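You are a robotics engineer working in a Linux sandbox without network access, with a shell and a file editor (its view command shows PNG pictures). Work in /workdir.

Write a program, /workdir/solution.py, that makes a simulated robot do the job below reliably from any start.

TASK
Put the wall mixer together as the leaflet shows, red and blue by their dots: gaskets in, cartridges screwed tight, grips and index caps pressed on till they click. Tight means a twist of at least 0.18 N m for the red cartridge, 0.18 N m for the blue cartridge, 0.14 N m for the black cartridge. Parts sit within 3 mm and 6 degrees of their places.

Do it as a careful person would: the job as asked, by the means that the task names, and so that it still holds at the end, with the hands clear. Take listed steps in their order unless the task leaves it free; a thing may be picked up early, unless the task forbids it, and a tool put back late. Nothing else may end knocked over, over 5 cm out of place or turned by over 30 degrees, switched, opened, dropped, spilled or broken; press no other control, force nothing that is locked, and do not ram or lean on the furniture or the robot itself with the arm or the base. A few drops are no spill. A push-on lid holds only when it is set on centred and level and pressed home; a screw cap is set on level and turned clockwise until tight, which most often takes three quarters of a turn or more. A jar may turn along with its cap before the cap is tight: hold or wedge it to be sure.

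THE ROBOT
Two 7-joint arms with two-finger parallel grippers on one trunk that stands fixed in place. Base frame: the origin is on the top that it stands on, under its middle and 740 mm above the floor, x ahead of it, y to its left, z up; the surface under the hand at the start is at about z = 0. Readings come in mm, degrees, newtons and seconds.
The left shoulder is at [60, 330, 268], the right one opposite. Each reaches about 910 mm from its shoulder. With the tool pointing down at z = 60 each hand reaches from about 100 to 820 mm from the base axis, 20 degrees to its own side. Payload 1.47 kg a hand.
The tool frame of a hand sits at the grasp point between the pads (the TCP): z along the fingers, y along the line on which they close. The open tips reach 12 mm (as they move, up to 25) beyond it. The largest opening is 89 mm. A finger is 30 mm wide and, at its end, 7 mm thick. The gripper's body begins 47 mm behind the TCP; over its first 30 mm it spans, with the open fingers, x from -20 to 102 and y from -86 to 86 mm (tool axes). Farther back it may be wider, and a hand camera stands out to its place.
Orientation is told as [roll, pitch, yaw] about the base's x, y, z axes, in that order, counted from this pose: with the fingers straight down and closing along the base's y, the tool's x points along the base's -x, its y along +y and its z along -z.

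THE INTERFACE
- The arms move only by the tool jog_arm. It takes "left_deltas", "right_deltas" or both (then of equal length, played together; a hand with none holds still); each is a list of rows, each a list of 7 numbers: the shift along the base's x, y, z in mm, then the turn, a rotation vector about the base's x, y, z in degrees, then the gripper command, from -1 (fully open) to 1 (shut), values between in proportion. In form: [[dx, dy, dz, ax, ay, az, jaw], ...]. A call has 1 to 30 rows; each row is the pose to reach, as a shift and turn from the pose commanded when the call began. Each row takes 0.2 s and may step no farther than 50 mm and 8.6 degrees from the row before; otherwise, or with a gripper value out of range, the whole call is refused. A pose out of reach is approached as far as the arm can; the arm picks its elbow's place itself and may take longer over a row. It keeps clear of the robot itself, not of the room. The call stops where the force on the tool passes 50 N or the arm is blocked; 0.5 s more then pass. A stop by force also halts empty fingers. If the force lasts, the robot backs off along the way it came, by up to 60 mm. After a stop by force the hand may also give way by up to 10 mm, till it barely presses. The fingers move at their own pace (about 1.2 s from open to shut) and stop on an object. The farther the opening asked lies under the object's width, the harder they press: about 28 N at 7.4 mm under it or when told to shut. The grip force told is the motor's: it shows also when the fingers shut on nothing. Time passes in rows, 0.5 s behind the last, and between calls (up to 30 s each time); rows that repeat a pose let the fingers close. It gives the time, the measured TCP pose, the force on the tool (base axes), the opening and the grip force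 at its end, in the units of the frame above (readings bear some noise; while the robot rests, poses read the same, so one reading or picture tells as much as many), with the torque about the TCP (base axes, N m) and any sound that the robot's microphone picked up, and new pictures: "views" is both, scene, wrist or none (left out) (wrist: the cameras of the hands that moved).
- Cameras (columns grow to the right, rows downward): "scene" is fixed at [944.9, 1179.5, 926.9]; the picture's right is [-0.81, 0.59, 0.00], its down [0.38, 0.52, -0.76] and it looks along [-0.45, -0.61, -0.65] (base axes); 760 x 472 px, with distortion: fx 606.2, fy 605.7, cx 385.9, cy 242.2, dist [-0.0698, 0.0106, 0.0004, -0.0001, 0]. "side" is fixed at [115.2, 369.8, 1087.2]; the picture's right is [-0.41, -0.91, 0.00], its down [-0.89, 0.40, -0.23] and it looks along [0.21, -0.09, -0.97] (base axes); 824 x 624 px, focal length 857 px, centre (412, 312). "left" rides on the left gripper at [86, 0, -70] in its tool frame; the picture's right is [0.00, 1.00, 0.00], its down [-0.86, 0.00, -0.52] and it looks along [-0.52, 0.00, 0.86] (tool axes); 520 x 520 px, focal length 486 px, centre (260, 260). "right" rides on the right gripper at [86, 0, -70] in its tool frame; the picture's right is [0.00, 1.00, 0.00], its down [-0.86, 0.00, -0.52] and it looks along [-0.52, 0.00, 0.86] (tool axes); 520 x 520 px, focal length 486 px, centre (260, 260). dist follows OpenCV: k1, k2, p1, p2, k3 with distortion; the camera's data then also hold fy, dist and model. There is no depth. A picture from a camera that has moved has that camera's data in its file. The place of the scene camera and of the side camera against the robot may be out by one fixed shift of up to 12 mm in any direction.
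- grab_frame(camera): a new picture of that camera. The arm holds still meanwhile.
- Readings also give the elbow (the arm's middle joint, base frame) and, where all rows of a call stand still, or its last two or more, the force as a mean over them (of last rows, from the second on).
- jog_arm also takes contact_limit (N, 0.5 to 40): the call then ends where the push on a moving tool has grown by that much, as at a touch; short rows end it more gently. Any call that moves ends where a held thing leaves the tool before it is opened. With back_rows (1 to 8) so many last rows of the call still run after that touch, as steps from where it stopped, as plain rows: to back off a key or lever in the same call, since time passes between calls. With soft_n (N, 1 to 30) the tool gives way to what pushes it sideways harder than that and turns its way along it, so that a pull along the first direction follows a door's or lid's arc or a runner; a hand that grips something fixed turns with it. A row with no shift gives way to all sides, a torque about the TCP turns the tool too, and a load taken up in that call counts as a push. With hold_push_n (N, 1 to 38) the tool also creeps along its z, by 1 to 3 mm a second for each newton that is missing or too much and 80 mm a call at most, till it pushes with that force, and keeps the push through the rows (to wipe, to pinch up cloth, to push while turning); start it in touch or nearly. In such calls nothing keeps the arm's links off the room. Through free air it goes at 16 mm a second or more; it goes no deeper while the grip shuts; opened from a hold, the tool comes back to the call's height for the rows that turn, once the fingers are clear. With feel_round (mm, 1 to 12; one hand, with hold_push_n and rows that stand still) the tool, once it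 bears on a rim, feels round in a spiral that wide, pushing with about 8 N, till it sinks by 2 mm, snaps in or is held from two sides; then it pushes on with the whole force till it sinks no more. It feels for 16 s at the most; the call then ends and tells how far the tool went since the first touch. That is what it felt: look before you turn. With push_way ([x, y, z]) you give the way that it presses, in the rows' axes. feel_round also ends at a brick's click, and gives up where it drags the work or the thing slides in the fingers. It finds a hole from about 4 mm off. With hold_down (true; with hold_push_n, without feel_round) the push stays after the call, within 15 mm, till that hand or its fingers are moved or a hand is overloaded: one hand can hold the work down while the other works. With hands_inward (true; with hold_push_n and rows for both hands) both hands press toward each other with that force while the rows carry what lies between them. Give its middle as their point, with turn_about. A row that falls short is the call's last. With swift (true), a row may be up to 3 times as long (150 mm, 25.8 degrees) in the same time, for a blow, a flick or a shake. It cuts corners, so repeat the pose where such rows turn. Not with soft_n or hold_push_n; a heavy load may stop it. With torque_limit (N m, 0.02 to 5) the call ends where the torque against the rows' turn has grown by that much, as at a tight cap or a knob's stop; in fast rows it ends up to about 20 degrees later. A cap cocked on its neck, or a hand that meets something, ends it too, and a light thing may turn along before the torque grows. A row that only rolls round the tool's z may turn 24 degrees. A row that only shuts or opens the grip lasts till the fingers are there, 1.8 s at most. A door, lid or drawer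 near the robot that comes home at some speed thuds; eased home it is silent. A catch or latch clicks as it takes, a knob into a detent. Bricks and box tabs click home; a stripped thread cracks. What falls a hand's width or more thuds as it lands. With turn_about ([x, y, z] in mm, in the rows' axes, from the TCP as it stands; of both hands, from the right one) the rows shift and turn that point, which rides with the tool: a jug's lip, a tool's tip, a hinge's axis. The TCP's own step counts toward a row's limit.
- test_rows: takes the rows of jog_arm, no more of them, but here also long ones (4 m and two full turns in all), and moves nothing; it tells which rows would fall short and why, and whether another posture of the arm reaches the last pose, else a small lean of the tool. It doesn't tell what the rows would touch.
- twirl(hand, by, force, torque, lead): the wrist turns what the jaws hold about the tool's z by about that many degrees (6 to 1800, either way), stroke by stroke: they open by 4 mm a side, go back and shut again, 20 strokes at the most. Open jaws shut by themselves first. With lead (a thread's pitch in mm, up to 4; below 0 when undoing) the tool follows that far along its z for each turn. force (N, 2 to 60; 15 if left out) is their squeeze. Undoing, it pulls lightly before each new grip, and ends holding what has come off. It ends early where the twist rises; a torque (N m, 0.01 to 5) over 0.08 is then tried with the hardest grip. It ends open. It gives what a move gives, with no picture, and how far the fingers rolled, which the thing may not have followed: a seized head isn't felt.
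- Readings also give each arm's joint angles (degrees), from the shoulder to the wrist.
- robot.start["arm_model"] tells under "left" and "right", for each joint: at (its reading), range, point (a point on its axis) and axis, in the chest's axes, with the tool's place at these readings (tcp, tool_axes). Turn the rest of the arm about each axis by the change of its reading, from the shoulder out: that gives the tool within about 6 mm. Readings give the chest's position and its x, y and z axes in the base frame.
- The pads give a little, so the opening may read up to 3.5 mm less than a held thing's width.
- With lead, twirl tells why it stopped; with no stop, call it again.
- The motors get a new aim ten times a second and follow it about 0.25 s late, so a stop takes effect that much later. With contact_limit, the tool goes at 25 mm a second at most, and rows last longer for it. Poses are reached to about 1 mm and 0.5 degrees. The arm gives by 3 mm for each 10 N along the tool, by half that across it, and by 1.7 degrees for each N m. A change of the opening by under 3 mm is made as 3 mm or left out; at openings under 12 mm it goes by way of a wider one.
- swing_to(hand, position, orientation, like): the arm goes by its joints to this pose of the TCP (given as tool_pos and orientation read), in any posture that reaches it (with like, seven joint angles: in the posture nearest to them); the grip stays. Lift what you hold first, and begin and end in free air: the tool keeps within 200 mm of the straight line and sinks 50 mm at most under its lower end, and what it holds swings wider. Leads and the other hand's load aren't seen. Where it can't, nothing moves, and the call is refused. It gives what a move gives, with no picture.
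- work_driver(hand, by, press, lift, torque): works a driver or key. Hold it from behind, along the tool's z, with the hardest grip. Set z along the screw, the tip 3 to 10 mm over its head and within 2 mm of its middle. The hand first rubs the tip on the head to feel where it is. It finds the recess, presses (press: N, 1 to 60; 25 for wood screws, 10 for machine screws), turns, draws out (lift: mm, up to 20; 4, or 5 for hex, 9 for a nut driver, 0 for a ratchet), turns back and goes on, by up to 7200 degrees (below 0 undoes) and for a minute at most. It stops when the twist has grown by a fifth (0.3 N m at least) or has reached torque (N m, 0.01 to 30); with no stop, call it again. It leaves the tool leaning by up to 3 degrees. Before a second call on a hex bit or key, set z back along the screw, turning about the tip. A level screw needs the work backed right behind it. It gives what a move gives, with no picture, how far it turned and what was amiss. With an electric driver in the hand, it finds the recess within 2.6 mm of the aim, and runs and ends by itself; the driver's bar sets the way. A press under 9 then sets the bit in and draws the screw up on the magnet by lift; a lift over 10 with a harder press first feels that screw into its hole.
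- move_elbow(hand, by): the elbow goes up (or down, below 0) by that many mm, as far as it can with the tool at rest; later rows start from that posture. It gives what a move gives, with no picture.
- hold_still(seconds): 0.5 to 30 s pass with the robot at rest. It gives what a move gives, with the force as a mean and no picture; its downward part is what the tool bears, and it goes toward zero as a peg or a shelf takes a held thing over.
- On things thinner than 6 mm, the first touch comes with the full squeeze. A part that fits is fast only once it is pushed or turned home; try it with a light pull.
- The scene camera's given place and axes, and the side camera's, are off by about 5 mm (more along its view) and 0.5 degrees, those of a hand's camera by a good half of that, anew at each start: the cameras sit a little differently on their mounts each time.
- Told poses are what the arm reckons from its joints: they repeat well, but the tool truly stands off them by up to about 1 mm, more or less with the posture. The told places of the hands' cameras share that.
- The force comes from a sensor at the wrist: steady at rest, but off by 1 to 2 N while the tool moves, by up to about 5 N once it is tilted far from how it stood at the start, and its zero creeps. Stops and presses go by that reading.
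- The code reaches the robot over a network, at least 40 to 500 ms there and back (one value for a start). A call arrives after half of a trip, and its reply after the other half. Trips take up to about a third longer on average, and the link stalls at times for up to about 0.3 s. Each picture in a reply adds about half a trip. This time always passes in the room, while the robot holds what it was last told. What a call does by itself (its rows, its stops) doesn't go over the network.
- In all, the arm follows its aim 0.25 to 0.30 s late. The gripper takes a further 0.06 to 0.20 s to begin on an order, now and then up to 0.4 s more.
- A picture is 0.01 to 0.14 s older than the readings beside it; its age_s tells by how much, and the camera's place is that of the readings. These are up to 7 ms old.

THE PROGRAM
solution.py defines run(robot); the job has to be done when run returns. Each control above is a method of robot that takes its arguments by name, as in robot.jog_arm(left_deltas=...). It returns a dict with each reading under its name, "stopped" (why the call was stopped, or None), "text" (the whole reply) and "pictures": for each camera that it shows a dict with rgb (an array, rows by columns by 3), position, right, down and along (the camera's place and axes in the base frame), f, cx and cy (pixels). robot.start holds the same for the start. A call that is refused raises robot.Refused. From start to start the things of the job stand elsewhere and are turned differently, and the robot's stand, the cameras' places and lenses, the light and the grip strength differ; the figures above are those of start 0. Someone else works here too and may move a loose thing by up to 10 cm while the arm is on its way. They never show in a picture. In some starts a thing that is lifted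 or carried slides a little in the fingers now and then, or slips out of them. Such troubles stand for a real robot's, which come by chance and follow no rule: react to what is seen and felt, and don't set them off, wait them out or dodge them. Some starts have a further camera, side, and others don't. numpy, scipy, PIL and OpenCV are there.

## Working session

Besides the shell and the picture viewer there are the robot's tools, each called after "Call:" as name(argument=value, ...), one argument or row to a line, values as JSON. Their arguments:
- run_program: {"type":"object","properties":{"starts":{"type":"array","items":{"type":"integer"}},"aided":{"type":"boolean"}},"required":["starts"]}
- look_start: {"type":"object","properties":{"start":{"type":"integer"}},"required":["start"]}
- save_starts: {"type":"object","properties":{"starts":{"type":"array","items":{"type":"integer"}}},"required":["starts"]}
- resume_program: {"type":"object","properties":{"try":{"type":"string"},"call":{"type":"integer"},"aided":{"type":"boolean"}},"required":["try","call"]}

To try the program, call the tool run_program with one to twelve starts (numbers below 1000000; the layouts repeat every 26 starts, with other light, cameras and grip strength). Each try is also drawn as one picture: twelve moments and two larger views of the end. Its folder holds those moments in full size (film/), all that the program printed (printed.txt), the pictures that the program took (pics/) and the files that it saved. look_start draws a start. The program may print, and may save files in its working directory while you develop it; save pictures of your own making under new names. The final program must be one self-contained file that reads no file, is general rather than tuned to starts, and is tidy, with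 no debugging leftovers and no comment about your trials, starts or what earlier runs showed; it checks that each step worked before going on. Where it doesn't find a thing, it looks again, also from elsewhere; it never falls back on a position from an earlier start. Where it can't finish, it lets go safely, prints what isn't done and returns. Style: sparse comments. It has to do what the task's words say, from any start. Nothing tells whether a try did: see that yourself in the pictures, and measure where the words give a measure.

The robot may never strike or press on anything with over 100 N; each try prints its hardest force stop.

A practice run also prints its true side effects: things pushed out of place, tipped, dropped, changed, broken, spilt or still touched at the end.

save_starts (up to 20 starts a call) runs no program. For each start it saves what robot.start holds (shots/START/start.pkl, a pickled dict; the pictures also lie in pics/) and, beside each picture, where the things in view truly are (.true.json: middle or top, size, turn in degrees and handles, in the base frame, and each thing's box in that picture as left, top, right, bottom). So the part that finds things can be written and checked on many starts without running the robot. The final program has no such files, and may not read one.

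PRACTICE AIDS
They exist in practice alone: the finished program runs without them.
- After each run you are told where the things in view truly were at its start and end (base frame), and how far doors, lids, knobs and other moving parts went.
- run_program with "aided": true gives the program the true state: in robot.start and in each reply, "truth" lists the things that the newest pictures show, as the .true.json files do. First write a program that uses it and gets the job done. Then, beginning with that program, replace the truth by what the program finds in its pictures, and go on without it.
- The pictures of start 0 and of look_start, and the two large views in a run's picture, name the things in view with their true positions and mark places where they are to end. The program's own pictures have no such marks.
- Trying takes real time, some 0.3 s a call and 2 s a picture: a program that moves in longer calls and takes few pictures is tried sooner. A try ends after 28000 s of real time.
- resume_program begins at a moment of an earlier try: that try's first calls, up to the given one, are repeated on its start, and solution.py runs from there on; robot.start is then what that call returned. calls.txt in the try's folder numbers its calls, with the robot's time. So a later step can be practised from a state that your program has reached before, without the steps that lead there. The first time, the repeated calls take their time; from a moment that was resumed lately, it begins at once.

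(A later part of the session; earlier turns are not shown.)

```bash
cd /workdir && cat src/a_head.py src/b_arm.py src/c_space.py src/d_motion.py
```

```text
"""Assembles the wall mixer: gaskets, cartridges, sleeves, grips and index caps."""
import collections
import contextlib
import copy
import itertools

import cv2
import numpy as np
from scipy.ndimage import maximum_filter
from scipy.optimize import least_squares
from scipy.spatial.transform import Rotation

X, Y, Z = np.eye(3)
DOWN = np.diag([-1.0, 1.0, -1.0])
HANDS = ("left", "right")
OPEN = 89.0


class Failed(Exception):
    """A step did not work out, but may be tried again."""


class Slipped(Failed):
    def __init__(self):
        super().__init__("the part slipped out of the fingers")


class Lost(Exception):
    """The job cannot go on."""


# Geometry

def norm(v):
    return np.linalg.norm(v, axis=-1)


def unit(v):
    return v / np.maximum(norm(v), 1e-9)[..., None]


def turn(axis, degrees):
    return Rotation.from_rotvec(np.multiply.outer(degrees, axis), degrees=True).as_matrix()


def rotvec(R):
    return Rotation.from_matrix(R).as_rotvec(degrees=True)


def heading(v):
    return np.degrees(np.arctan2(v[..., 1], v[..., 0]))


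def wrap(degrees, period=360.0):
    return (degrees + period / 2) % period - period / 2


def at_height(p, z):
    return np.array([p[0], p[1], z], float)


def pointing(yaw, tilt=0.0):
    """Tool axes with the camera looking towards yaw; a positive tilt lifts the camera."""
    return turn(Z, yaw) @ turn(Y, tilt) @ DOWN


def frame_along(axis):
    side = unit(np.cross(axis, X if abs(axis[0]) < 0.8 else Y))
    return np.stack([np.cross(side, axis), side, axis], 1)


def grid(*axes):
    return np.stack(np.meshgrid(*axes, indexing="ij"), -1).reshape(-1, len(axes)).astype(float)


def ring(count):
    return turn(Z, np.arange(count) * 360 / count) @ X


def tip(width):
    """How far the fingertips reach beyond the TCP at this opening."""
    return np.sqrt(55.0 ** 2 - (width / 2 - 9.0) ** 2) - 30.04


# Arms and free space

def beads(a, b, radius, n):
    return np.c_[np.linspace(a, b, n), np.broadcast_to(radius, n)]


# Balls (x, y, z, radius) round each link of the upright right arm, measured from its shoulder.
LINK_BALLS = [
    np.vstack([beads([0, 0, -225], [0, 0, -60], 49, 5)]),
    np.vstack([beads([0, 0, 0], [0, 40, 0], 51, 2)]),
    np.vstack([beads([0, 72, 0], [0, 72, 120], 49, 4), beads([0, 0, 135], [0, 0, 190], 48, 2), [[0, 36, 130, 47]]]),
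    np.vstack([beads([10, 0, 235], [52, 0, 293], 47, 3), [[52, -40, 293, 47]]]),
    np.vstack([beads([52, -66, 293], [-22, -60, 380], 46, 4), beads([-25, 0, 390], [-25, 0, 450], 45, 2)]),
    np.vstack([beads([-25, 0, 490], [-25, -25, 520], 40, 2), beads([-25, -52, 550], [-25, -52, 635], 36, 3)]),
    np.vstack([beads([-25, 0, 635], [-105, 0, 615], 44, 3), beads([-101, 0, 660], [-101, 0, 700], 41, 2),
               [[-62, 0, 670, 40]]]),
]
BODY_BALLS = np.vstack([
    beads([0, -10, -130], [0, 10, -130], 38, 2), beads([0, -22, -92], [0, 22, -92], 31, 3),
    beads([0, -29, -64], [0, 29, -64], 25, 3), beads([-39, 0, -106], [-39, 0, -94], 21, 2),
    beads([45, 0, -113], [65, 0, -101], 10, 2), beads([0, 48, -162], [0, -48, -162], 13, 2),
    [[87, 0, -85, 21], [0, 0, -160, 39]]])


def finger_balls(width):
    y, z = width / 2, tip(width)
    finger = np.vstack([
        beads([-11.5, y + 3.5, z - 3.5], [11.5, y + 3.5, z - 3.5], 3.6, 4),
        beads([-10, y + 5, z - 15], [10, y + 5, z - 15], [5, 8, 5], 3),
        beads([-10, y + 5, z - 28], [10, y + 5, z - 28], [5, 8, 5], 3),
        [[0, y + 9, z - 44, 14], [0, y + 23, z - 57, 11], [0, 1.34 * y + 34, 1.65 * z - 89, 11]]])
    return np.vstack([finger, finger * [1, -1, 1, 1]])


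def hand_balls(width):
    """Balls round the gripper, in the tool frame."""
    return np.vstack([BODY_BALLS, finger_balls(width)])


class Arm:
    """Kinematics of one arm, worked out for many postures at a time."""

    def __init__(self, model, chest, chest_axes):
        self.points = np.array(model["point"]) @ chest_axes + chest
        self.axes = unit(np.array(model["axis"]) @ chest_axes)
        self.low, self.high = np.array(model["range"]).T
        self.shoulder = self.points[0].copy()
        self.tcp = np.array(model["tcp"]) @ chest_axes + chest
        self.tool_axes = (np.array(model["tool_axes"]) @ chest_axes).T
        for i, angle in enumerate(model["at"]):
            R, p = turn(self.axes[i], -angle), self.points[i]
            self.points[i + 1:] = (self.points[i + 1:] - p) @ R.T + p
            self.axes[i + 1:] = self.axes[i + 1:] @ R.T
            self.tcp, self.tool_axes = R @ (self.tcp - p) + p, R @ self.tool_axes
        self.sense = np.sign(self.axes[0, 2])

    def links(self, Q):
        R, t = np.tile(np.eye(3), (len(Q), 1, 1)), np.zeros((len(Q), 3))
        frames = [(R, t)]
        for q, axis, point in zip(np.radians(Q).T[..., None, None], self.axes, self.points):
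            K = np.cross(np.eye(3), axis)
            turned = R @ (np.eye(3) + np.sin(q) * K + (1 - np.cos(q)) * (K @ K))
            R, t = turned, t + (R - turned) @ point
            frames.append((R, t))
        return frames

    def tool(self, frames):
        R, t = frames[-1]
        return R @ self.tcp + t, R @ self.tool_axes

    def solve(self, P, R, Q, rounds=25):
        """Postures near Q that put the tool at P, R, and which of them get there."""
        Q = np.array(Q, float)
        for _ in range(rounds):
            frames = self.links(Q)
            p, r = self.tool(frames)
            miss = np.c_[(P - p) / 300, np.radians(rotvec(R @ r.transpose(0, 2, 1)))]
            if norm(miss).max() < 1e-3:
                break
            axes = np.stack([f[0] @ a for f, a in zip(frames, self.axes)], 1)
            points = np.stack([f[0] @ c + f[1] for f, c in zip(frames, self.points)], 1)
            J = np.concatenate([np.cross(axes, p[:, None] - points) / 300, axes], 2)
            eased = J * np.clip(np.minimum(Q - self.low, self.high - Q) / 25 - 0.22, 0.02, 1)[..., None]
            step = eased @ np.linalg.solve(J.transpose(0, 2, 1) @ eased + 1e-3 * np.eye(6), miss[..., None])
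            step = np.degrees(step[..., 0])
            step /= np.maximum(1, np.abs(step).max(1, keepdims=True) / 20)
            Q = np.clip(Q + step, self.low + 6, self.high - 6)
        return Q, norm(miss) < 4e-3

    def balls(self, Q, hand):
        """Centres, radii and link numbers of the balls round the arm; the hand counts as link 7."""
        frames = self.links(Q)
        p, r = self.tool(frames)
        centres = [(b[:, :3] * [1, self.sense, 1] + self.shoulder) @ R.transpose(0, 2, 1) + t[:, None]
                   for b, (R, t) in zip(LINK_BALLS, frames)]
        centres.append(hand[:, :3] @ r.transpose(0, 2, 1) + p[:, None])
        groups = LINK_BALLS + [hand]
        return (np.concatenate(centres, 1), np.concatenate([b[:, 3] for b in groups]),
                np.repeat(np.arange(8), [len(b) for b in groups]))


def box(centre, R, size, margin):
    return np.asarray(centre, float), R, np.asarray(size) / 2, 0.0, margin


def cylinder(foot, axis, radius, height, margin):
    return foot + axis * height / 2, frame_along(axis), Z * height / 2, radius, margin


def distance_to(solid, points):
    centre, R, half, radius, margin = solid
    q = np.abs((points - centre) @ R) - half
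    side = np.hypot(np.maximum(q[..., 0], 0), np.maximum(q[..., 1], 0)) - radius
    inside = np.minimum(np.maximum(side, q[..., 2]), 0)
    return np.hypot(np.maximum(side, 0), np.maximum(q[..., 2], 0)) + inside - margin


class Space:
    """What the arms keep clear of: solids by name, a floor and a fence along the table's edges."""

    def __init__(self, arms):
        self.solids = {"pole": [box([-55, 0, 60], np.eye(3), [215, 96, 120], 8),
                                cylinder(np.array([-15.0, 0, 90]), unit(Z - X / 4), 40, 900, 15)],
                       "feet": [cylinder(at_height(arm.shoulder, 0), Z, 64, 11, 2) for arm in arms],
                       "guards": [box(at_height(arm.shoulder + 13 * X, 64), np.eye(3), np.zeros(3), 75) for arm in arms]}
        self.floor = 0.0
        self.fence = np.zeros((0, 3)), np.zeros(0)

    def but(self, skip):
        return [solid for thing, solids in self.solids.items() if thing not in skip for solid in solids]

    def distance(self, points, skip=()):
        """Distance to the nearest solid."""
        flat = points.reshape(-1, 3)
        low, high = flat.min(0, initial=9999), flat.max(0, initial=-9999)
        nearest = np.full(len(flat), 200.0)
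        for solid in self.but(skip):
            extent = norm(solid[2]) + solid[3] + 80
            if norm(np.clip(solid[0], low, high) - solid[0]) < extent:
                near = np.flatnonzero(flat[:, 2] < solid[0][2] + extent)
                nearest[near] = np.minimum(nearest[near], distance_to(solid, flat[near]))
        return nearest.reshape(points.shape[:-1])

    def gaps(self, centres, radii, skip=()):
        """Free room round each ball."""
        normals, offsets = self.fence
        fence = (offsets - centres @ normals.T).min(-1, initial=200.0)
        return np.minimum(np.minimum(self.distance(centres, skip), fence), centres[..., 2] - self.floor) - radii


# Motion

Stance = collections.namedtuple("Stance", "hand q p R index cost")
# Starting postures for the search: elbow up, with the wrist plain, sideways or folded over.
SEEDS = np.array([[0, 15, 0, 120, 0, 45, 0], [90, -40, -70, 160, -80, 35, 20], [-90, -40, 70, 160, 80, 35, -20],
                  [-70, -20, 55, 150, -155, -40, 165], [70, -20, -55, 150, 155, -40, -165]], float)


def opposite(hand):
    return HANDS[hand == HANDS[0]]


def padded(shape, by):
    return shape + [0, 0, 0, by]


def ball_gap(a, a_radii, b, b_radii):
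    squares = (a * a).sum(-1)[:, :, None] + (b * b).sum(-1)[:, None] - 2 * a @ b.transpose(0, 2, 1)
    return (np.sqrt(np.maximum(squares, 0)) - a_radii[:, None] - b_radii).min((1, 2))


def strain(arm, Q):
    """How awkward each posture is."""
    limits = np.maximum(25 - np.minimum(Q - arm.low, arm.high - Q), 0).sum(1)
    return (0.4 * limits + 0.1 * np.abs(Q[:, 2]) + 0.05 * np.abs(Q[:, 4]) + 0.5 * np.maximum(12 - np.abs(Q[:, 5]), 0)
            + 0.5 * np.maximum(50 - Q[:, 3], 0))


class Rig:
    """The robot with its newest readings and commanded poses; plans and makes moves."""

    def __init__(self, robot):
        self.robot, self.now = robot, dict(robot.start)
        chest = np.array(self.now["chest position"]), np.array(self.now["chest axes"])
        self.arms = {hand: Arm(self.now["arm_model"][hand], *chest) for hand in HANDS}
        self.space = Space(self.arms.values())
        self.aim = {hand: self.pose(hand) for hand in HANDS}
        self.opening = {hand: self.width(hand) for hand in HANDS}
        self.load = {hand: np.zeros((0, 4)) for hand in HANDS}
        self.rest, self.clicks = {}, 0

    def pose(self, hand):
        R = Rotation.from_euler("xyz", self.now[hand + "_orientation"], degrees=True).as_matrix()
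        return np.array(self.now[hand + "_tool_pos"], float), R @ DOWN

    def joints(self, hand):
        return np.array(self.now[hand + "_joint angles"], float)

    def width(self, hand):
        return self.now[hand + "_grip_width"]

    def squeeze(self, hand):
        return self.now[hand + "_gripper_force"]

    def shape(self, hand):
        return np.vstack([hand_balls(self.width(hand)), self.load[hand]])

    def call(self, control, **arguments):
        reply = getattr(self.robot, control)(**arguments)
        self.now.update(reply)
        self.clicks += any(line.startswith("heard") and ("snap" in line or "click" in line) for line in reply["text"].splitlines())
        return reply

    def clearance(self, hand, Q, shape, skip=(), parked=True):
        """Least free room round the arm in each posture; the other arm counts as parked if it can be."""
        centres, radii, link = self.arms[hand].balls(Q, shape)
        moving, outer = link >= 3, np.r_[np.zeros(np.sum(link < 7), bool), shape[:, 2] > -120]
        gaps = self.space.gaps(centres[:, moving], (radii + 12 * (link < 6))[moving], skip).min(1)
        for near, far, slack in ((link >= 6, link <= 3, 28), (link == 7, link == 4, 12), (link == 5, link <= 2, 8),
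                                 (outer, link == 5, 8)):
            gaps = np.minimum(gaps, ball_gap(centres[:, near], radii[near], centres[:, far], radii[far]) - slack)
        other = opposite(hand)
        q = self.rest[other].q if parked and other in self.rest else self.joints(other)
        theirs, sizes, _ = self.arms[other].balls(q[None], self.shape(other))
        return np.minimum(gaps, ball_gap(centres[:, moving], radii[moving], theirs, sizes) - 20)

    def postures(self, hand, P, R, cost, shape, skip=(), ends=(), count=60):
        """Free postures for the best of the tool poses P, R, cheapest first.

        Each of ends holds further places, one for each pose, that a straight move has to reach.
        """
        arm, stages = self.arms[hand], [P, *ends]
        centres = np.concatenate([shape[:, :3] @ R.transpose(0, 2, 1) + p[:, None] for p in stages], 1)
        radii = np.tile(shape[:, 3], len(stages))
        free = self.space.gaps(centres, radii, skip).min(1) > 0
        reach = np.max([norm(p - 247 * R[:, :, 2] - arm.shoulder) for p in stages], 0)
        order = [i for i in np.argsort(cost) if free[i] and reach[i] < 725 and cost[i] < np.inf]
        for first in range(0, len(order), count):
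            index = np.repeat(order[first:first + count], len(SEEDS) + 1)
            Q, good = self.seeds(hand, P[index], R[index]), True
            price = cost[index]
            for k, p in reversed(list(enumerate(stages))):
                before = Q
                Q, reached = arm.solve(p[index], R[index], Q, 40 if k == len(ends) else 12)
                good = good & reached & ((k == len(ends)) | (np.abs(Q - before).max(1) < 50))
                index, Q, price, good = index[good], Q[good], price[good], good[good]
                if not len(Q):
                    break
                gaps = self.clearance(hand, Q, shape, skip)
                good = (gaps > 0) & (Q[:, 3] > 32) & (Q[:, 3] < 173)
                price = price + (strain(arm, Q) + 0.5 * np.maximum(15 - gaps, 0)) / len(stages)
            price = price + (0.25 if len(self.load[hand]) else 0.04) * np.abs(Q - self.joints(hand)).max(1)
            yield from (Stance(hand, Q[j], P[index[j]], R[index[j]], index[j], price[j]) for j in np.argsort(price) if good[j])

    def seeds(self, hand, P, R):
        arm, Q = self.arms[hand], np.resize(np.vstack([np.zeros(7), SEEDS]), (len(P), 7))
        bearing = heading(P - 247 * R[:, :, 2] - arm.shoulder)
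        Q[:, 0] += bearing
        Q[:, 6] = wrap(Q[:, 6] + bearing - heading(R[:, :, 1]) - 90)
        Q[:, 0::2] *= arm.sense
        Q[::len(SEEDS) + 1] = self.joints(hand)
        return np.clip(Q, arm.low + 6, arm.high - 6)

    def passable(self, hand, a, b, skip):
        arm = self.arms[hand]
        Q = np.linspace(a, b, int(np.abs(b - a).max() / 2.5) + 3)
        p, _ = arm.tool(arm.links(Q))
        gaps = self.clearance(hand, Q, self.shape(hand), skip, parked=False)
        need = np.minimum(0.12 * np.minimum(norm(p - p[0]), norm(p - p[-1])), 15)
        return bool((gaps >= need + np.linspace(min(gaps[0], 0), 0, len(Q)) - 1).all())

    def above(self, hand, q):
        """Postures that lead from q into the open."""
        arm = self.arms[hand]
        (p,), (R,) = arm.tool(arm.links(q[None]))
        out = at_height(p - arm.shoulder, 0)
        inward = unit(out) * (np.clip(norm(out), 300, 520) - norm(out))
        P = np.array([p + 90 * Z + inward / 3, at_height(p + inward, max(p[2], 370))])
        Q, good = arm.solve(P, R, np.tile(q, (2, 1)))
        return list(Q[good])

    def route(self, hand, goal, skip):
        """Postures to pass through on a free way to the goal."""
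        start, arm = self.joints(hand), self.arms[hand]
        middle = (start + goal) / 2
        tucked = [np.r_[j1, j2, 0, j4, middle[4], j6, middle[6]] for j1 in (middle[0], start[0], goal[0])
                  for j2, j4, j6 in ((-20, 105, 90), (-10, 75, 60), (10, 80, 90))]
        nodes = [start, goal] + self.above(hand, start) + self.above(hand, goal)
        nodes += list(np.clip(tucked, arm.low + 6, arm.high - 6))
        free = {}
        for hops in range(4):
            ways = [(0, *via, 1) for via in itertools.permutations(range(2, len(nodes)), hops)]
            for way in sorted(ways, key=lambda w: norm(np.diff([nodes[i] for i in w], axis=0)).sum()):
                for a, b in zip(way, way[1:]):
                    if (a, b) not in free:
                        free[a, b] = free[b, a] = self.passable(hand, nodes[a], nodes[b], skip) and (
                            b == 1 or self.clearance(hand, nodes[b][None], self.shape(hand), skip, False)[0] > 5)
                    if not free[a, b]:
                        break
                else:
                    return [nodes[i] for i in way[1:]]
        return None

    def travel(self, stance, skip=()):
        way = self.route(stance.hand, stance.q, skip)
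        return way is not None and all(self.swing(stance.hand, q, (stance.p, stance.R) if q is way[-1] else None) for q in way)

    def go_first(self, stances, skip=()):
        """Takes a hand to the first stance that it can get to, once the other arm has made room."""
        for stance in itertools.islice(stances, 6):
            self.park(opposite(stance.hand))
            if self.travel(stance, skip):
                return stance
        return None

    def low_path(self, stance):
        """Tool poses in short steps that lead to the stance, no higher than the things on the way call for."""
        (p, R), shape = self.aim[stance.hand], self.shape(stance.hand)
        spin, lifts = rotvec(stance.R @ R.T), np.arange(0, 240, 6)
        share = np.linspace(0, 1, int(max(norm(stance.p - p) / 10, norm(spin) / 6)) + 2)
        P = np.linspace(*(at_height(end, min(p[2], stance.p[2])) for end in (p, stance.p)), len(share))
        centres = shape[:, :3] @ (turn(spin, share) @ R).transpose(0, 2, 1) + P[:, None]
        blocked = self.space.gaps(centres[:, None] + lifts[:, None, None] * Z, shape[:, 3]).min(2) < 8
        need = maximum_filter(((lifts + 6) * blocked).max(1), 3)
        P = np.vstack([p, P + need[:, None] * Z, stance.p])
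        P[:, 2] = np.minimum(np.maximum.accumulate(P[:, 2]), np.maximum.accumulate(P[::-1, 2])[::-1])
        path = np.c_[P, np.r_[0, share, 1]]
        rows = np.r_[0, np.cumsum(np.maximum(norm(np.diff(P, axis=0)) / 15, np.diff(path[:, 3]) * norm(spin) / 6))]
        path = np.array([np.interp(np.linspace(0, rows[-1], int(rows[-1]) + 2)[1:], rows, column) for column in path.T])
        return path[:3].T, turn(spin, path[3]) @ R

    def glide(self, stance):
        """Goes slowly along the low path if the arm can follow it; tells whether it got there."""
        hand, (P, R) = stance.hand, self.low_path(stance)
        Q = [self.joints(hand)]
        for pose in zip(P, R):
            (q,), (reached,) = self.arms[hand].solve(*pose, [Q[-1]], 8)
            if not reached or np.abs(q - Q[-1]).max() > 20:
                return False
            Q.append(q)
        gaps = self.clearance(hand, np.array(Q), self.shape(hand), parked=False)
        if np.abs(Q[-1] - stance.q).max() > 70 or gaps.min() < min(gaps[0], gaps[-1], 0) - 1:
            return False
        for first in range(0, len(P), 30):
            self.follow(hand, P[first:first + 30], R[first:first + 30])
            if norm(self.pose(hand)[0] - P[:first + 30][-1]) > 3:
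                return False
        return True

    def carry_to(self, stances):
        low, high = itertools.tee(itertools.islice(stances, 10))
        return next(filter(self.glide, low), None) or self.go_first(high)

    def park(self, hand):
        rest = self.rest.get(hand)
        if rest and np.abs(self.joints(hand) - rest.q).max() > 3 and self.travel(rest):
            self.rest[hand] = rest._replace(q=self.joints(hand))

    def choose_rest(self, hand, busy):
        """Picks a folded stance for this arm that keeps it far from the busy points."""
        arm, options = self.arms[hand], grid(np.arange(-120, 121, 20), [200, 300], [460, 560])
        P = turn(Z, options[:, 0]) @ X * options[:, 1:2] + at_height(arm.shoulder, 0) + options[:, 2:] * Z
        stances = self.postures(hand, P, pointing(options[:, 0] + 180), np.zeros(len(P)), padded(hand_balls(OPEN), 30))

        def nuisance(stance):
            (centres,), _, link = arm.balls(stance.q[None], BODY_BALLS)
            return stance.cost - 0.2 * norm(centres[link >= 3, None] - busy).min()

        self.rest.pop(hand, None)
        for stance in sorted(stances, key=nuisance)[:8]:
            if self.route(hand, stance.q, ()):
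                self.rest[hand] = stance
                break

    def fence_in(self, points, mixer=None):
        """Keeps the arms over the table, since walls may stand round it; the side before the spout is open."""
        yaws = np.arange(0, 90, 0.5) if mixer is None else mixer.yaw + np.arange(-15, 15, 0.5)
        R = min(turn(Z, yaws), key=lambda r: np.prod(np.ptp(points @ r, axis=0)[:2]))
        normals = np.array([Y, X, -X, -Y])[:4 if mixer is None else 3] @ R.T
        shoulders = np.array([arm.shoulder for arm in self.arms.values()])
        self.space.fence = normals, np.maximum((points @ normals.T).max(0) - 25, (shoulders @ normals.T).max(0) + 200)

    def swing(self, hand, q, pose=None, splits=5):
        """Goes to this posture, in legs short enough for the joints to move evenly; tells whether it got there."""
        arm = self.arms[hand]
        Q = np.linspace(self.joints(hand), q, 21)
        P, axes = arm.tool(arm.links(Q))
        p, R = pose or (P[-1], axes[-1])
        bow, sag = norm(P - np.linspace(P[0], p, len(P))).max(), min(P[0, 2], p[2]) - P[:, 2].min()
        if not splits or (bow < 170 and sag < 35):
            orientation = Rotation.from_matrix(R @ DOWN).as_euler("xyz", degrees=True).tolist()
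            try:
                reply = self.call("swing_to", hand=hand, position=p.tolist(), orientation=orientation, like=q.tolist())
            except self.robot.Refused:
                if not splits or np.abs(q - Q[0]).max() < 12:
                    return False
            else:
                self.arrive(hand, reply, p, R)
                if reply["stopped"]:
                    raise Failed(reply["stopped"])
                return True
        return self.swing(hand, Q[10], None, splits - 1) and self.swing(hand, q, pose, splits - 1)

    def arrive(self, hand, reply, p, R):
        here = self.pose(hand)
        self.aim[hand] = here if reply["stopped"] or norm(here[0] - p) > 2 else (p, R)
        if "left the tool" in (reply["stopped"] or ""):
            raise Slipped()

    def follow(self, hand, P, R, **options):
        p0, R0 = self.aim[hand]
        jaw = np.full(len(P), np.clip(1 - 2 * self.opening[hand] / OPEN, -1, 1))
        reply = self.call("jog_arm", **{hand + "_deltas": np.c_[P - p0, rotvec(R @ R0.T), jaw].tolist()}, **options)
        self.arrive(hand, reply, P[-1], R[-1])
        return reply

    def jog(self, hand, p=None, R=None, step=40.0, rows=1, **options):
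        """Moves the tool along a straight line; tells whether it ended at a touch."""
        p0, R0 = self.aim[hand]
        p, spin = p0 if p is None else p, np.zeros(3) if R is None else rotvec(R @ R0.T)
        rows = int(min(30, max(rows, np.ceil(norm(p - p0) / step), np.ceil(norm(spin) / 7))))
        share = np.arange(1, rows + 1) / rows
        reply = self.follow(hand, p0 + np.outer(share, p - p0), turn(spin, share) @ R0, **options)
        if "on the row's line" in (reply["stopped"] or ""):
            way = unit(p - p0)
            self.aim[hand] = p0 + way * ((self.pose(hand)[0] - p0) @ way), turn(spin, 1) @ R0
        return bool(reply["stopped"])

    def jaws(self, hand, opening):
        self.opening[hand] = opening
        return self.jog(hand)
```

```bash
cd /workdir && cat src/f_things.py src/g_look.py src/h_table.py
```

```text
# The leaflet and the block

SLOPE = turn(X, 60.5)
HOLES, PEGS = grid([-60, 0, 60], [29], [6]), grid([-35, 35], [-26], [18])


def border(half_x, half_y):
    along = np.linspace(-0.9, 0.9, 8)
    return np.vstack([grid(half_x * along, [-half_y, half_y], [0]), grid([-half_x, half_x], half_y * along, [0])])


def fit_flat(pictures, surface, pattern, guesses, steps):
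    """Places a thing so that the surface shows at the inner points of pattern(step) and not at the outer ones."""
    poses = guesses
    for step in steps:
        inner, outer = [points @ turn(Z, poses[:, 2]).transpose(0, 2, 1) + (poses * [1, 1, 0])[:, None] for points in pattern(step)]
        scores = sum(picture.read(picture.classes[..., surface], inner, 0.4).mean(1) - 0.4
                     - picture.read(picture.classes[..., surface], outer).mean(1) for picture in pictures)
        best = poses[np.argmax(scores)]
        poses = best + grid(*[np.linspace(-1, 1, 7)] * 3) * step * [1, 1, 70 / norm(pattern(0)[1][:, :2]).max()]
    return Place(*best) if scores.max() > 0.12 else None


def find_leaflet(pictures, mixer):
    def pattern(step):
        inner = np.vstack([border(210 - step, 152 - step), border(120, 90)])
        return [points @ SLOPE.T + [0, -21, 132] for points in (inner, border(210 + step, 152 + step))]

    around = grid(np.arange(-240, 241, 30), np.arange(150, 421, 30), np.arange(-40, 41, 8))
    guesses = np.c_[mixer.at(around)[:, :2], mixer.yaw + around[:, 2]]
    return fit_flat(pictures, BRIGHT, pattern, guesses, (30, 15, 6, 3))


def leaflet_solids(place):
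    return [box(place.at([0, -21, 132]), place.R @ SLOPE, [420, 304, 6], 12),
            box(place.at([0, 45, 90]), place.R, [420, 100, 180], 12), box(place.p, place.R, [420, 193, 8], 4)]


def find_block(pictures):
    def pattern(step):
        holes = (HOLES + 15 * Z)[:, None]
        inner = [border(89 - step, 24 - step) + [0, 29, 21], border(89 - step, 22 - step) + [0, -31, 6],
                 *(holes + (10 + step) * ring(10))]
        outer = [border(93 + step, 57 + step) + 10 * Z, *(holes + max(10 - step, 2) * ring(10))]
        return np.vstack(inner), np.vstack(outer)

    spots = np.vstack([picture.spots(WOOD, 110, 15, 0.12)[:2] for picture in pictures]) * [1, 1, 0]
    guesses = (spots[:, None] + grid(*[np.arange(-48, 49, 12)] * 2, np.arange(0, 360, 10))).reshape(-1, 3)
    return fit_flat(pictures, WOOD, pattern, guesses, (8, 6, 3, 1.5, 1.5)) if len(spots) else None


def block_solids(place):
    return [box(place.at([0, 0, 3]), place.R, [180, 108, 6], 1.5), box(place.at([0, 29, 10.5]), place.R, [180, 50, 21], 1.5),
            *(cylinder(place.at(peg * [1, 1, 0]), Z, 14, 22, 1) for peg in PEGS)]

# Looking round

class Eyes:
    """Aims the hand cameras and keeps what is known of their mounts."""

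    def __init__(self, rig):
        self.rig, self.mount = rig, {hand: np.zeros(6) for hand in HANDS}
        p, R = rig.pose(HANDS[0])
        place, axes = Picture(rig.now["pictures"][HANDS[0]]).told
        self.place, self.along = (place - p) @ R, axes[:, 2] @ R

    def snap(self, camera):
        data = self.rig.robot.grab_frame(camera=camera)["pictures"][camera]
        return picture_of(self.rig, camera, data, self.mount.get(camera, np.zeros(6)))

    def in_sight(self, stance, point, skip):
        line = np.linspace(point, stance.p + stance.R @ self.place, 14)[2:-4]
        (centres,), radii, link = self.rig.arms[stance.hand].balls(stance.q[None], BODY_BALLS)
        columns = [np.c_[b[:, :3] + arm.shoulder, b[:, 3]] for arm in self.rig.arms.values() for b in LINK_BALLS[:2]]
        balls = np.vstack([np.c_[centres, radii][link < 6], *columns])
        return (ball_gap(line[None], np.full(len(line), 15), balls[None, :, :3], balls[:, 3])[0] > 0
                and self.rig.space.distance(line, skip).min() > 0)

    def look(self, hands, point, distance, tilt=0, yaw=None, skip=()):
        """Takes a picture of the point from about this distance, tilt and side."""
        rig = self.rig
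        options = grid(np.arange(0, 360, 20), [-30, -15, 0, 15, 31, 45, 60], distance * np.array([1, 1.3]))
        R = pointing(options[:, 0], options[:, 1])
        P = point - R @ self.place - R @ self.along * options[:, 2:]
        cost = 0.5 * np.abs(options[:, 1] - tilt) + 40 * (options[:, 2] / distance - 1)
        if yaw is not None:
            cost = cost + 0.5 * np.abs(wrap(options[:, 0] - yaw))
        for hand in hands:
            stances = (s for s in rig.postures(hand, P, R, cost, padded(rig.shape(hand), 12)) if self.in_sight(s, point, skip))
            if rig.go_first(stances):
                return self.snap(hand)
        return None


ROUND = np.array([[-330, -130], [-330, 110], [-110, 170], [110, 170], [310, 110], [310, -130], [100, -150], [-100, -150]])
SEARCH = sorted(grid(np.arange(-625, 626, 250), [-330, -110, 110, 380]), key=norm)
SPOTS = grid(np.arange(-450, 451, 30), np.arange(-300, 241, 30), [0])


class Table:
    """What is known of the things on the table."""

    def __init__(self, rig, parts):
        self.rig, self.eyes, self.parts = rig, Eyes(rig), parts
        self.hands, self.mixer_for, self.bare = HANDS, {}, 0
        self.mixer = self.block = None

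    def explore(self):
        """Finds the mixer and the leaflet from high above, then calibrates the camera and finds the parts."""
        rig = self.rig
        scene = picture_of(rig, "scene", rig.now["pictures"]["scene"]).without()
        rim, middle = scene.table_points(), scene.on_level(scene.middle, 0)
        rig.fence_in(rim)
        for hand in HANDS:
            rig.jog(hand, at_height(rig.aim[hand][0], 420))
        rig.space.floor = 280
        self.share_out(middle, [middle + 350 * Z])
        for point in middle + np.vstack([30 * X, -170 * ring(6), 340 * ring(8)]):
            picture = self.eyes.look(self.hands[:1], point, 520, 31)
            self.mixer = picture and find_mixer(picture.without())
            if self.mixer:
                break
        else:
            raise Failed("the mixer is nowhere to be seen")
        rig.fence_in(rim, self.mixer)
        rig.space.solids["mixer"] = self.mixer.solids()
        self.share_out(self.mixer.p, self.mixer.at(grid([-450, -225, 0, 225, 450], [-200, 100], [350])))
        pictures = []
        for scale in (1, 0.6, 1.3):
            pictures += self.sweep(scale * ROUND)
            leaflet = find_leaflet(self.cleared(pictures), self.mixer)
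            if leaflet:
                break
        else:
            raise Failed("the leaflet's stand is not found, so the arms cannot keep clear of it")
        rig.space.solids["leaflet"], rig.space.floor = leaflet_solids(leaflet), 70
        self.calibrate(self.hands[0])
        self.take_stock([picture.remount(self.eyes.mount[self.hands[0]]) for picture in pictures])
        known = np.array([self.mixer.p] + [part.centre for part in self.parts if part.centre is not None])
        spots = np.vstack([picture.spots(BLACK, 70, 24, 0.25) for picture in self.cleared(pictures)])
        rig.space.solids["clutter"] = [cylinder(at_height(p, 0), Z, 65, 50, 8) for p in spots if norm(known - p).min() > 130]
        rig.space.floor = 0
        for part in self.parts:
            if part.centre is None:
                with contextlib.suppress(Lost):
                    self.seek(part)

    def share_out(self, work, busy):
        """Makes the arm nearer to the work the main one and finds both a place to rest."""
        rig = self.rig
        self.hands = sorted(HANDS, key=lambda hand: norm(rig.arms[hand].shoulder - work))
        rig.rest.clear()
        for hand in reversed(self.hands):
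            rig.choose_rest(hand, np.vstack([busy, rig.arms[opposite(hand)].shoulder + 200 * Z]))

    def sweep(self, spots):
        pictures = [self.eyes.look(self.hands[:1], self.mixer.at([x, y, 0]), 520, 31) for x, y in spots]
        return [picture for picture in pictures if picture]

    def calibrate(self, hand):
        """Finds how this hand's camera sits, and where the mixer stands as this arm reckons."""
        if hand in self.mixer_for:
            return
        pictures = []
        for offset in (0, 45):
            for x, distance, yaw in ((-95, 210, 0), (-95, 210, 90), (0, 330, 90), (95, 210, 90), (95, 210, 180), (0, 330, 270)):
                picture = self.eyes.look([hand], self.mixer.at([x, -20, PLATE_TOP]), distance + 2 * offset, 0,
                                         self.mixer.yaw + yaw + offset, ["mixer"])
                pictures += [picture] if picture else []
            mount, mixer, marks = calibrate(pictures, self.mixer, 1 if self.mixer_for else 50)
            if marks >= 8:
                break
        if not self.mixer_for:
            if marks < 8:
                raise Failed("too few of the plate's marks show to calibrate the camera")
            self.mixer, self.rig.space.solids["mixer"] = mixer, mixer.solids()
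        self.eyes.mount[hand], self.mixer_for[hand] = mount, mixer

    def cleared(self, pictures, showing=None):
        """The pictures without the known things, save those to be left showing: else the block and the loose parts."""
        showing = showing or ["block", "clutter"] + [part for part in self.parts if not part.fitted]
        return [picture.without(self.rig.space.but(showing)) for picture in pictures]

    def singled_out(self, picture, part, also=(), point=None):
        """The picture without the things that may hide the part or be mistaken for it, save those right under the point."""
        under = [p for p in self.parts if p.fitted and point is not None and norm((p.centre - point)[:2]) < 25]
        solids = self.rig.space.but([part, *under, "mixer", "block", "leaflet", "clutter", "feet"])
        body = self.mixer.solids()[1:] if point is None or point[2] < 70 else []
        dots = [cylinder(dot, Z, 10, 0, 0) for dot in self.mixer.at(DOTS) if part.form == "cap"]
        return picture.without([*solids, *body, *dots, *also], cluttered=True)

    def place_block(self, pictures):
        block = find_block(self.cleared(pictures))
        if block and (not self.block or norm(block.p - self.block.p) > 25):
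            self.block, self.rig.space.solids["block"] = block, block_solids(block)

    def take_stock(self, pictures):
        self.place_block(pictures)
        pictures, seen = self.cleared(pictures), []
        around = self.mixer.at(SPOTS)[:, None] + np.vstack([20 * ring(4), 55 * ring(10)])
        self.bare = np.max([picture.read(picture.table(), around) for picture in pictures], 0).mean(1) > 0.9
        kinds = {part.name: part for part in self.parts}
        claims = [(sighting, name) for name, part in kinds.items() for sighting in part.sightings(pictures, self.block)]
        for sighting, name in sorted(claims, key=lambda claim: -claim[0].score):
            part = next((p for p in self.parts if p.name == name and p not in seen), None)
            if part and sighting.score > 0.2 and all(norm(sighting.centre - p.centre) > p.radius + 8 for p in seen):
                self.put(part, sighting.centre, sighting.axis)
                self.read_band(part, pictures)
                seen.append(part)

    def read_band(self, part, pictures):
        """Notes which of the two banded grips is the red one."""
        redness = sum(part.band_redness(picture) for picture in pictures)
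        for grip in (p for p in self.parts if p.form == part.form == "grip" and abs(redness) > 2):
            grip.redness = redness if grip is part else -redness

    def put(self, part, centre, axis=Z, trust=SEEN):
        part.centre, part.axis, part.trust = centre, axis, trust
        self.rig.space.solids[part] = part.solids()

    def level(self, point):
        """Height of what a part rests on at this point."""
        if self.block and self.block.covers(point, [90, 54]):
            return 21.0 if (point - self.block.p) @ self.block.R[:, 1] > 4 else 6.0
        return PLATE_TOP * self.mixer.covers(point, [139, 62.5])

    def strays(self, picture, part):
        """Places where something unknown looks like this part in any pose, the likeliest first."""
        rim = [box(self.mixer.at([139 * x, 62.5 * y, 7.5]), self.mixer.R, [278 * y * y, 125 * x * x, 15], 0) for x, y, _ in ring(4)]
        (bare,), view = self.cleared([picture], [part]), self.singled_out(picture, part, rim if part.form == "sleeve" else ())
        tries = [(spot, TUMBLED, 14, 0) for surface in (None, part.surface) for spot in part.spots(bare, surface)[:5]]
        tiles = [*self.mixer.at(grid([-120, -60, 0, 60, 120], [-38, 38], [0]))]
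        tiles += [*self.block.at(grid([-60, 0, 60], [-28, 28], [0]))] if self.block else []
        tries += [(at_height(tile, self.level(tile) + 10), RESTING, 32, self.level(tile)) for tile in tiles
                  if np.abs(view.project(tile) - view.middle).max() < 270]
        found = sorted((part.match(view, *attempt) for attempt in tries), key=lambda s: -s.score)
        return [s.centre for s in found if s.score > 0.24][:4]

    def confirm(self, part, picture):
        """Tells whether a close picture shows the part in its place, and refines that place if the view is steep enough."""
        level, reach = part.centre[2] - part.depth_below(part.axis), 3 if part.trust == EXAMINED else 8
        for view, least in ((*self.cleared([picture], [part, "block"]), 0.5), (self.singled_out(picture, part, (), part.centre), 0.2)):
            first = part.match(view, part.centre, [part.axis], reach, level)
            fitted = part.fit_resting([view], first, level)
            if first.score * fitted.score > least and norm(fitted.centre - part.centre) < 1.5 * reach:
                if unit(picture.p - part.centre)[2] > 0.57:
                    self.put(part, fitted.centre, fitted.axis, part.trust)
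                self.read_band(part, [view])
                return True
        return False

    def examine(self, part, point):
        """Looks closely from several sides, and tells whether the part is at this point."""
        def views(point, yaws, tilt):
            hands = sorted(self.hands, key=lambda hand: norm(self.rig.arms[hand].shoulder - point) > 750)
            self.calibrate(hands[0])
            pictures = [self.eyes.look(hands[:1], point, 200, tilt, yaw, [part, "block"]) for yaw in yaws]
            return [view for view in (self.singled_out(p, part, (), point) for p in pictures if p) if part.shows(view, point)]

        pictures = views(point, self.mixer.yaw + np.array([90, 210, 330]), 0)
        sighting = pictures and part.make_out(pictures, point)
        print("   EXAMINE", part.name, point.round(), sighting)
        if not pictures or sighting.score < 0.22:
            return False
        if part.form in BORES and abs(sighting.axis[2]) < 0.8:
            pictures += views(sighting.centre, heading(sighting.axis) + np.array([0, 180]), -15)
        sighting = sighting._replace(axis=part.right_end_up(pictures, sighting.centre, sighting.axis))
        self.put(part, *part.settle(pictures, sighting, self.level(sighting.centre))[1:], EXAMINED)
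        self.read_band(part, pictures)
        return True

    def seek(self, part):
        """Finds out how a part lies: looks where it is thought to be, then round that place, then all over the table."""
        near, tried = part.centre, []
        if near is not None and self.examine(part, near):
            return
        self.rig.space.solids.pop(part, None)
        looks = [(at_height(near, 10), 380, 15, yaw) for yaw in (None, 0, 120, 240)] if near is not None else []
        looks += [(self.mixer.at([x, 0, 0]), 330, 0, self.mixer.yaw + yaw) for x in (-90, 90) for yaw in (90, 270)]
        looks += [(self.mixer.at([x, y, 0]), 460, 20, self.mixer.yaw + 90) for x, y in SEARCH]
        for point, distance, tilt, yaw in looks:
            picture = self.eyes.look(self.hands, point, distance, tilt, yaw, ["mixer", "block"])
            if picture and self.level(point) not in (0, PLATE_TOP):
                self.place_block([picture])
            for spot in self.strays(picture, part) if picture else ():
                if all(norm(spot - other) > 15 for other in tried):
                    tried.append(spot)
                    if self.examine(part, spot):
                        return
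        raise Lost(f"the {part.name} is nowhere to be seen")

    def free_spots(self, part, hand, fitter):
        """Bare places on the table where the hand can leave a part for the fitter to take from above, the handiest first."""
        space, spots = self.rig.space, self.mixer.at(SPOTS)
        stretch = [np.abs(norm((spots - self.rig.arms[h].shoulder)[:, :2]) - 440) for h in (hand, fitter)]
        room = np.minimum(space.gaps(spots + 90 * Z, 0, [part]), space.distance(spots + 5 * Z, [part]))
        cost = (norm(spots - self.mixer.p) + norm(spots - part.centre)) / 30 + sum(stretch) / 20 - np.minimum(room, 100) / 2
        chosen = []
        for i in np.argsort(cost + 100 * (stretch[1] > 200)):
            if room[i] > 45 and self.bare[i] and stretch[0][i] < 260 and all(norm(spots[i] - p) > 80 for p in chosen):
                chosen.append(spots[i])
        return np.array(chosen[:8]).reshape(-1, 3)
```

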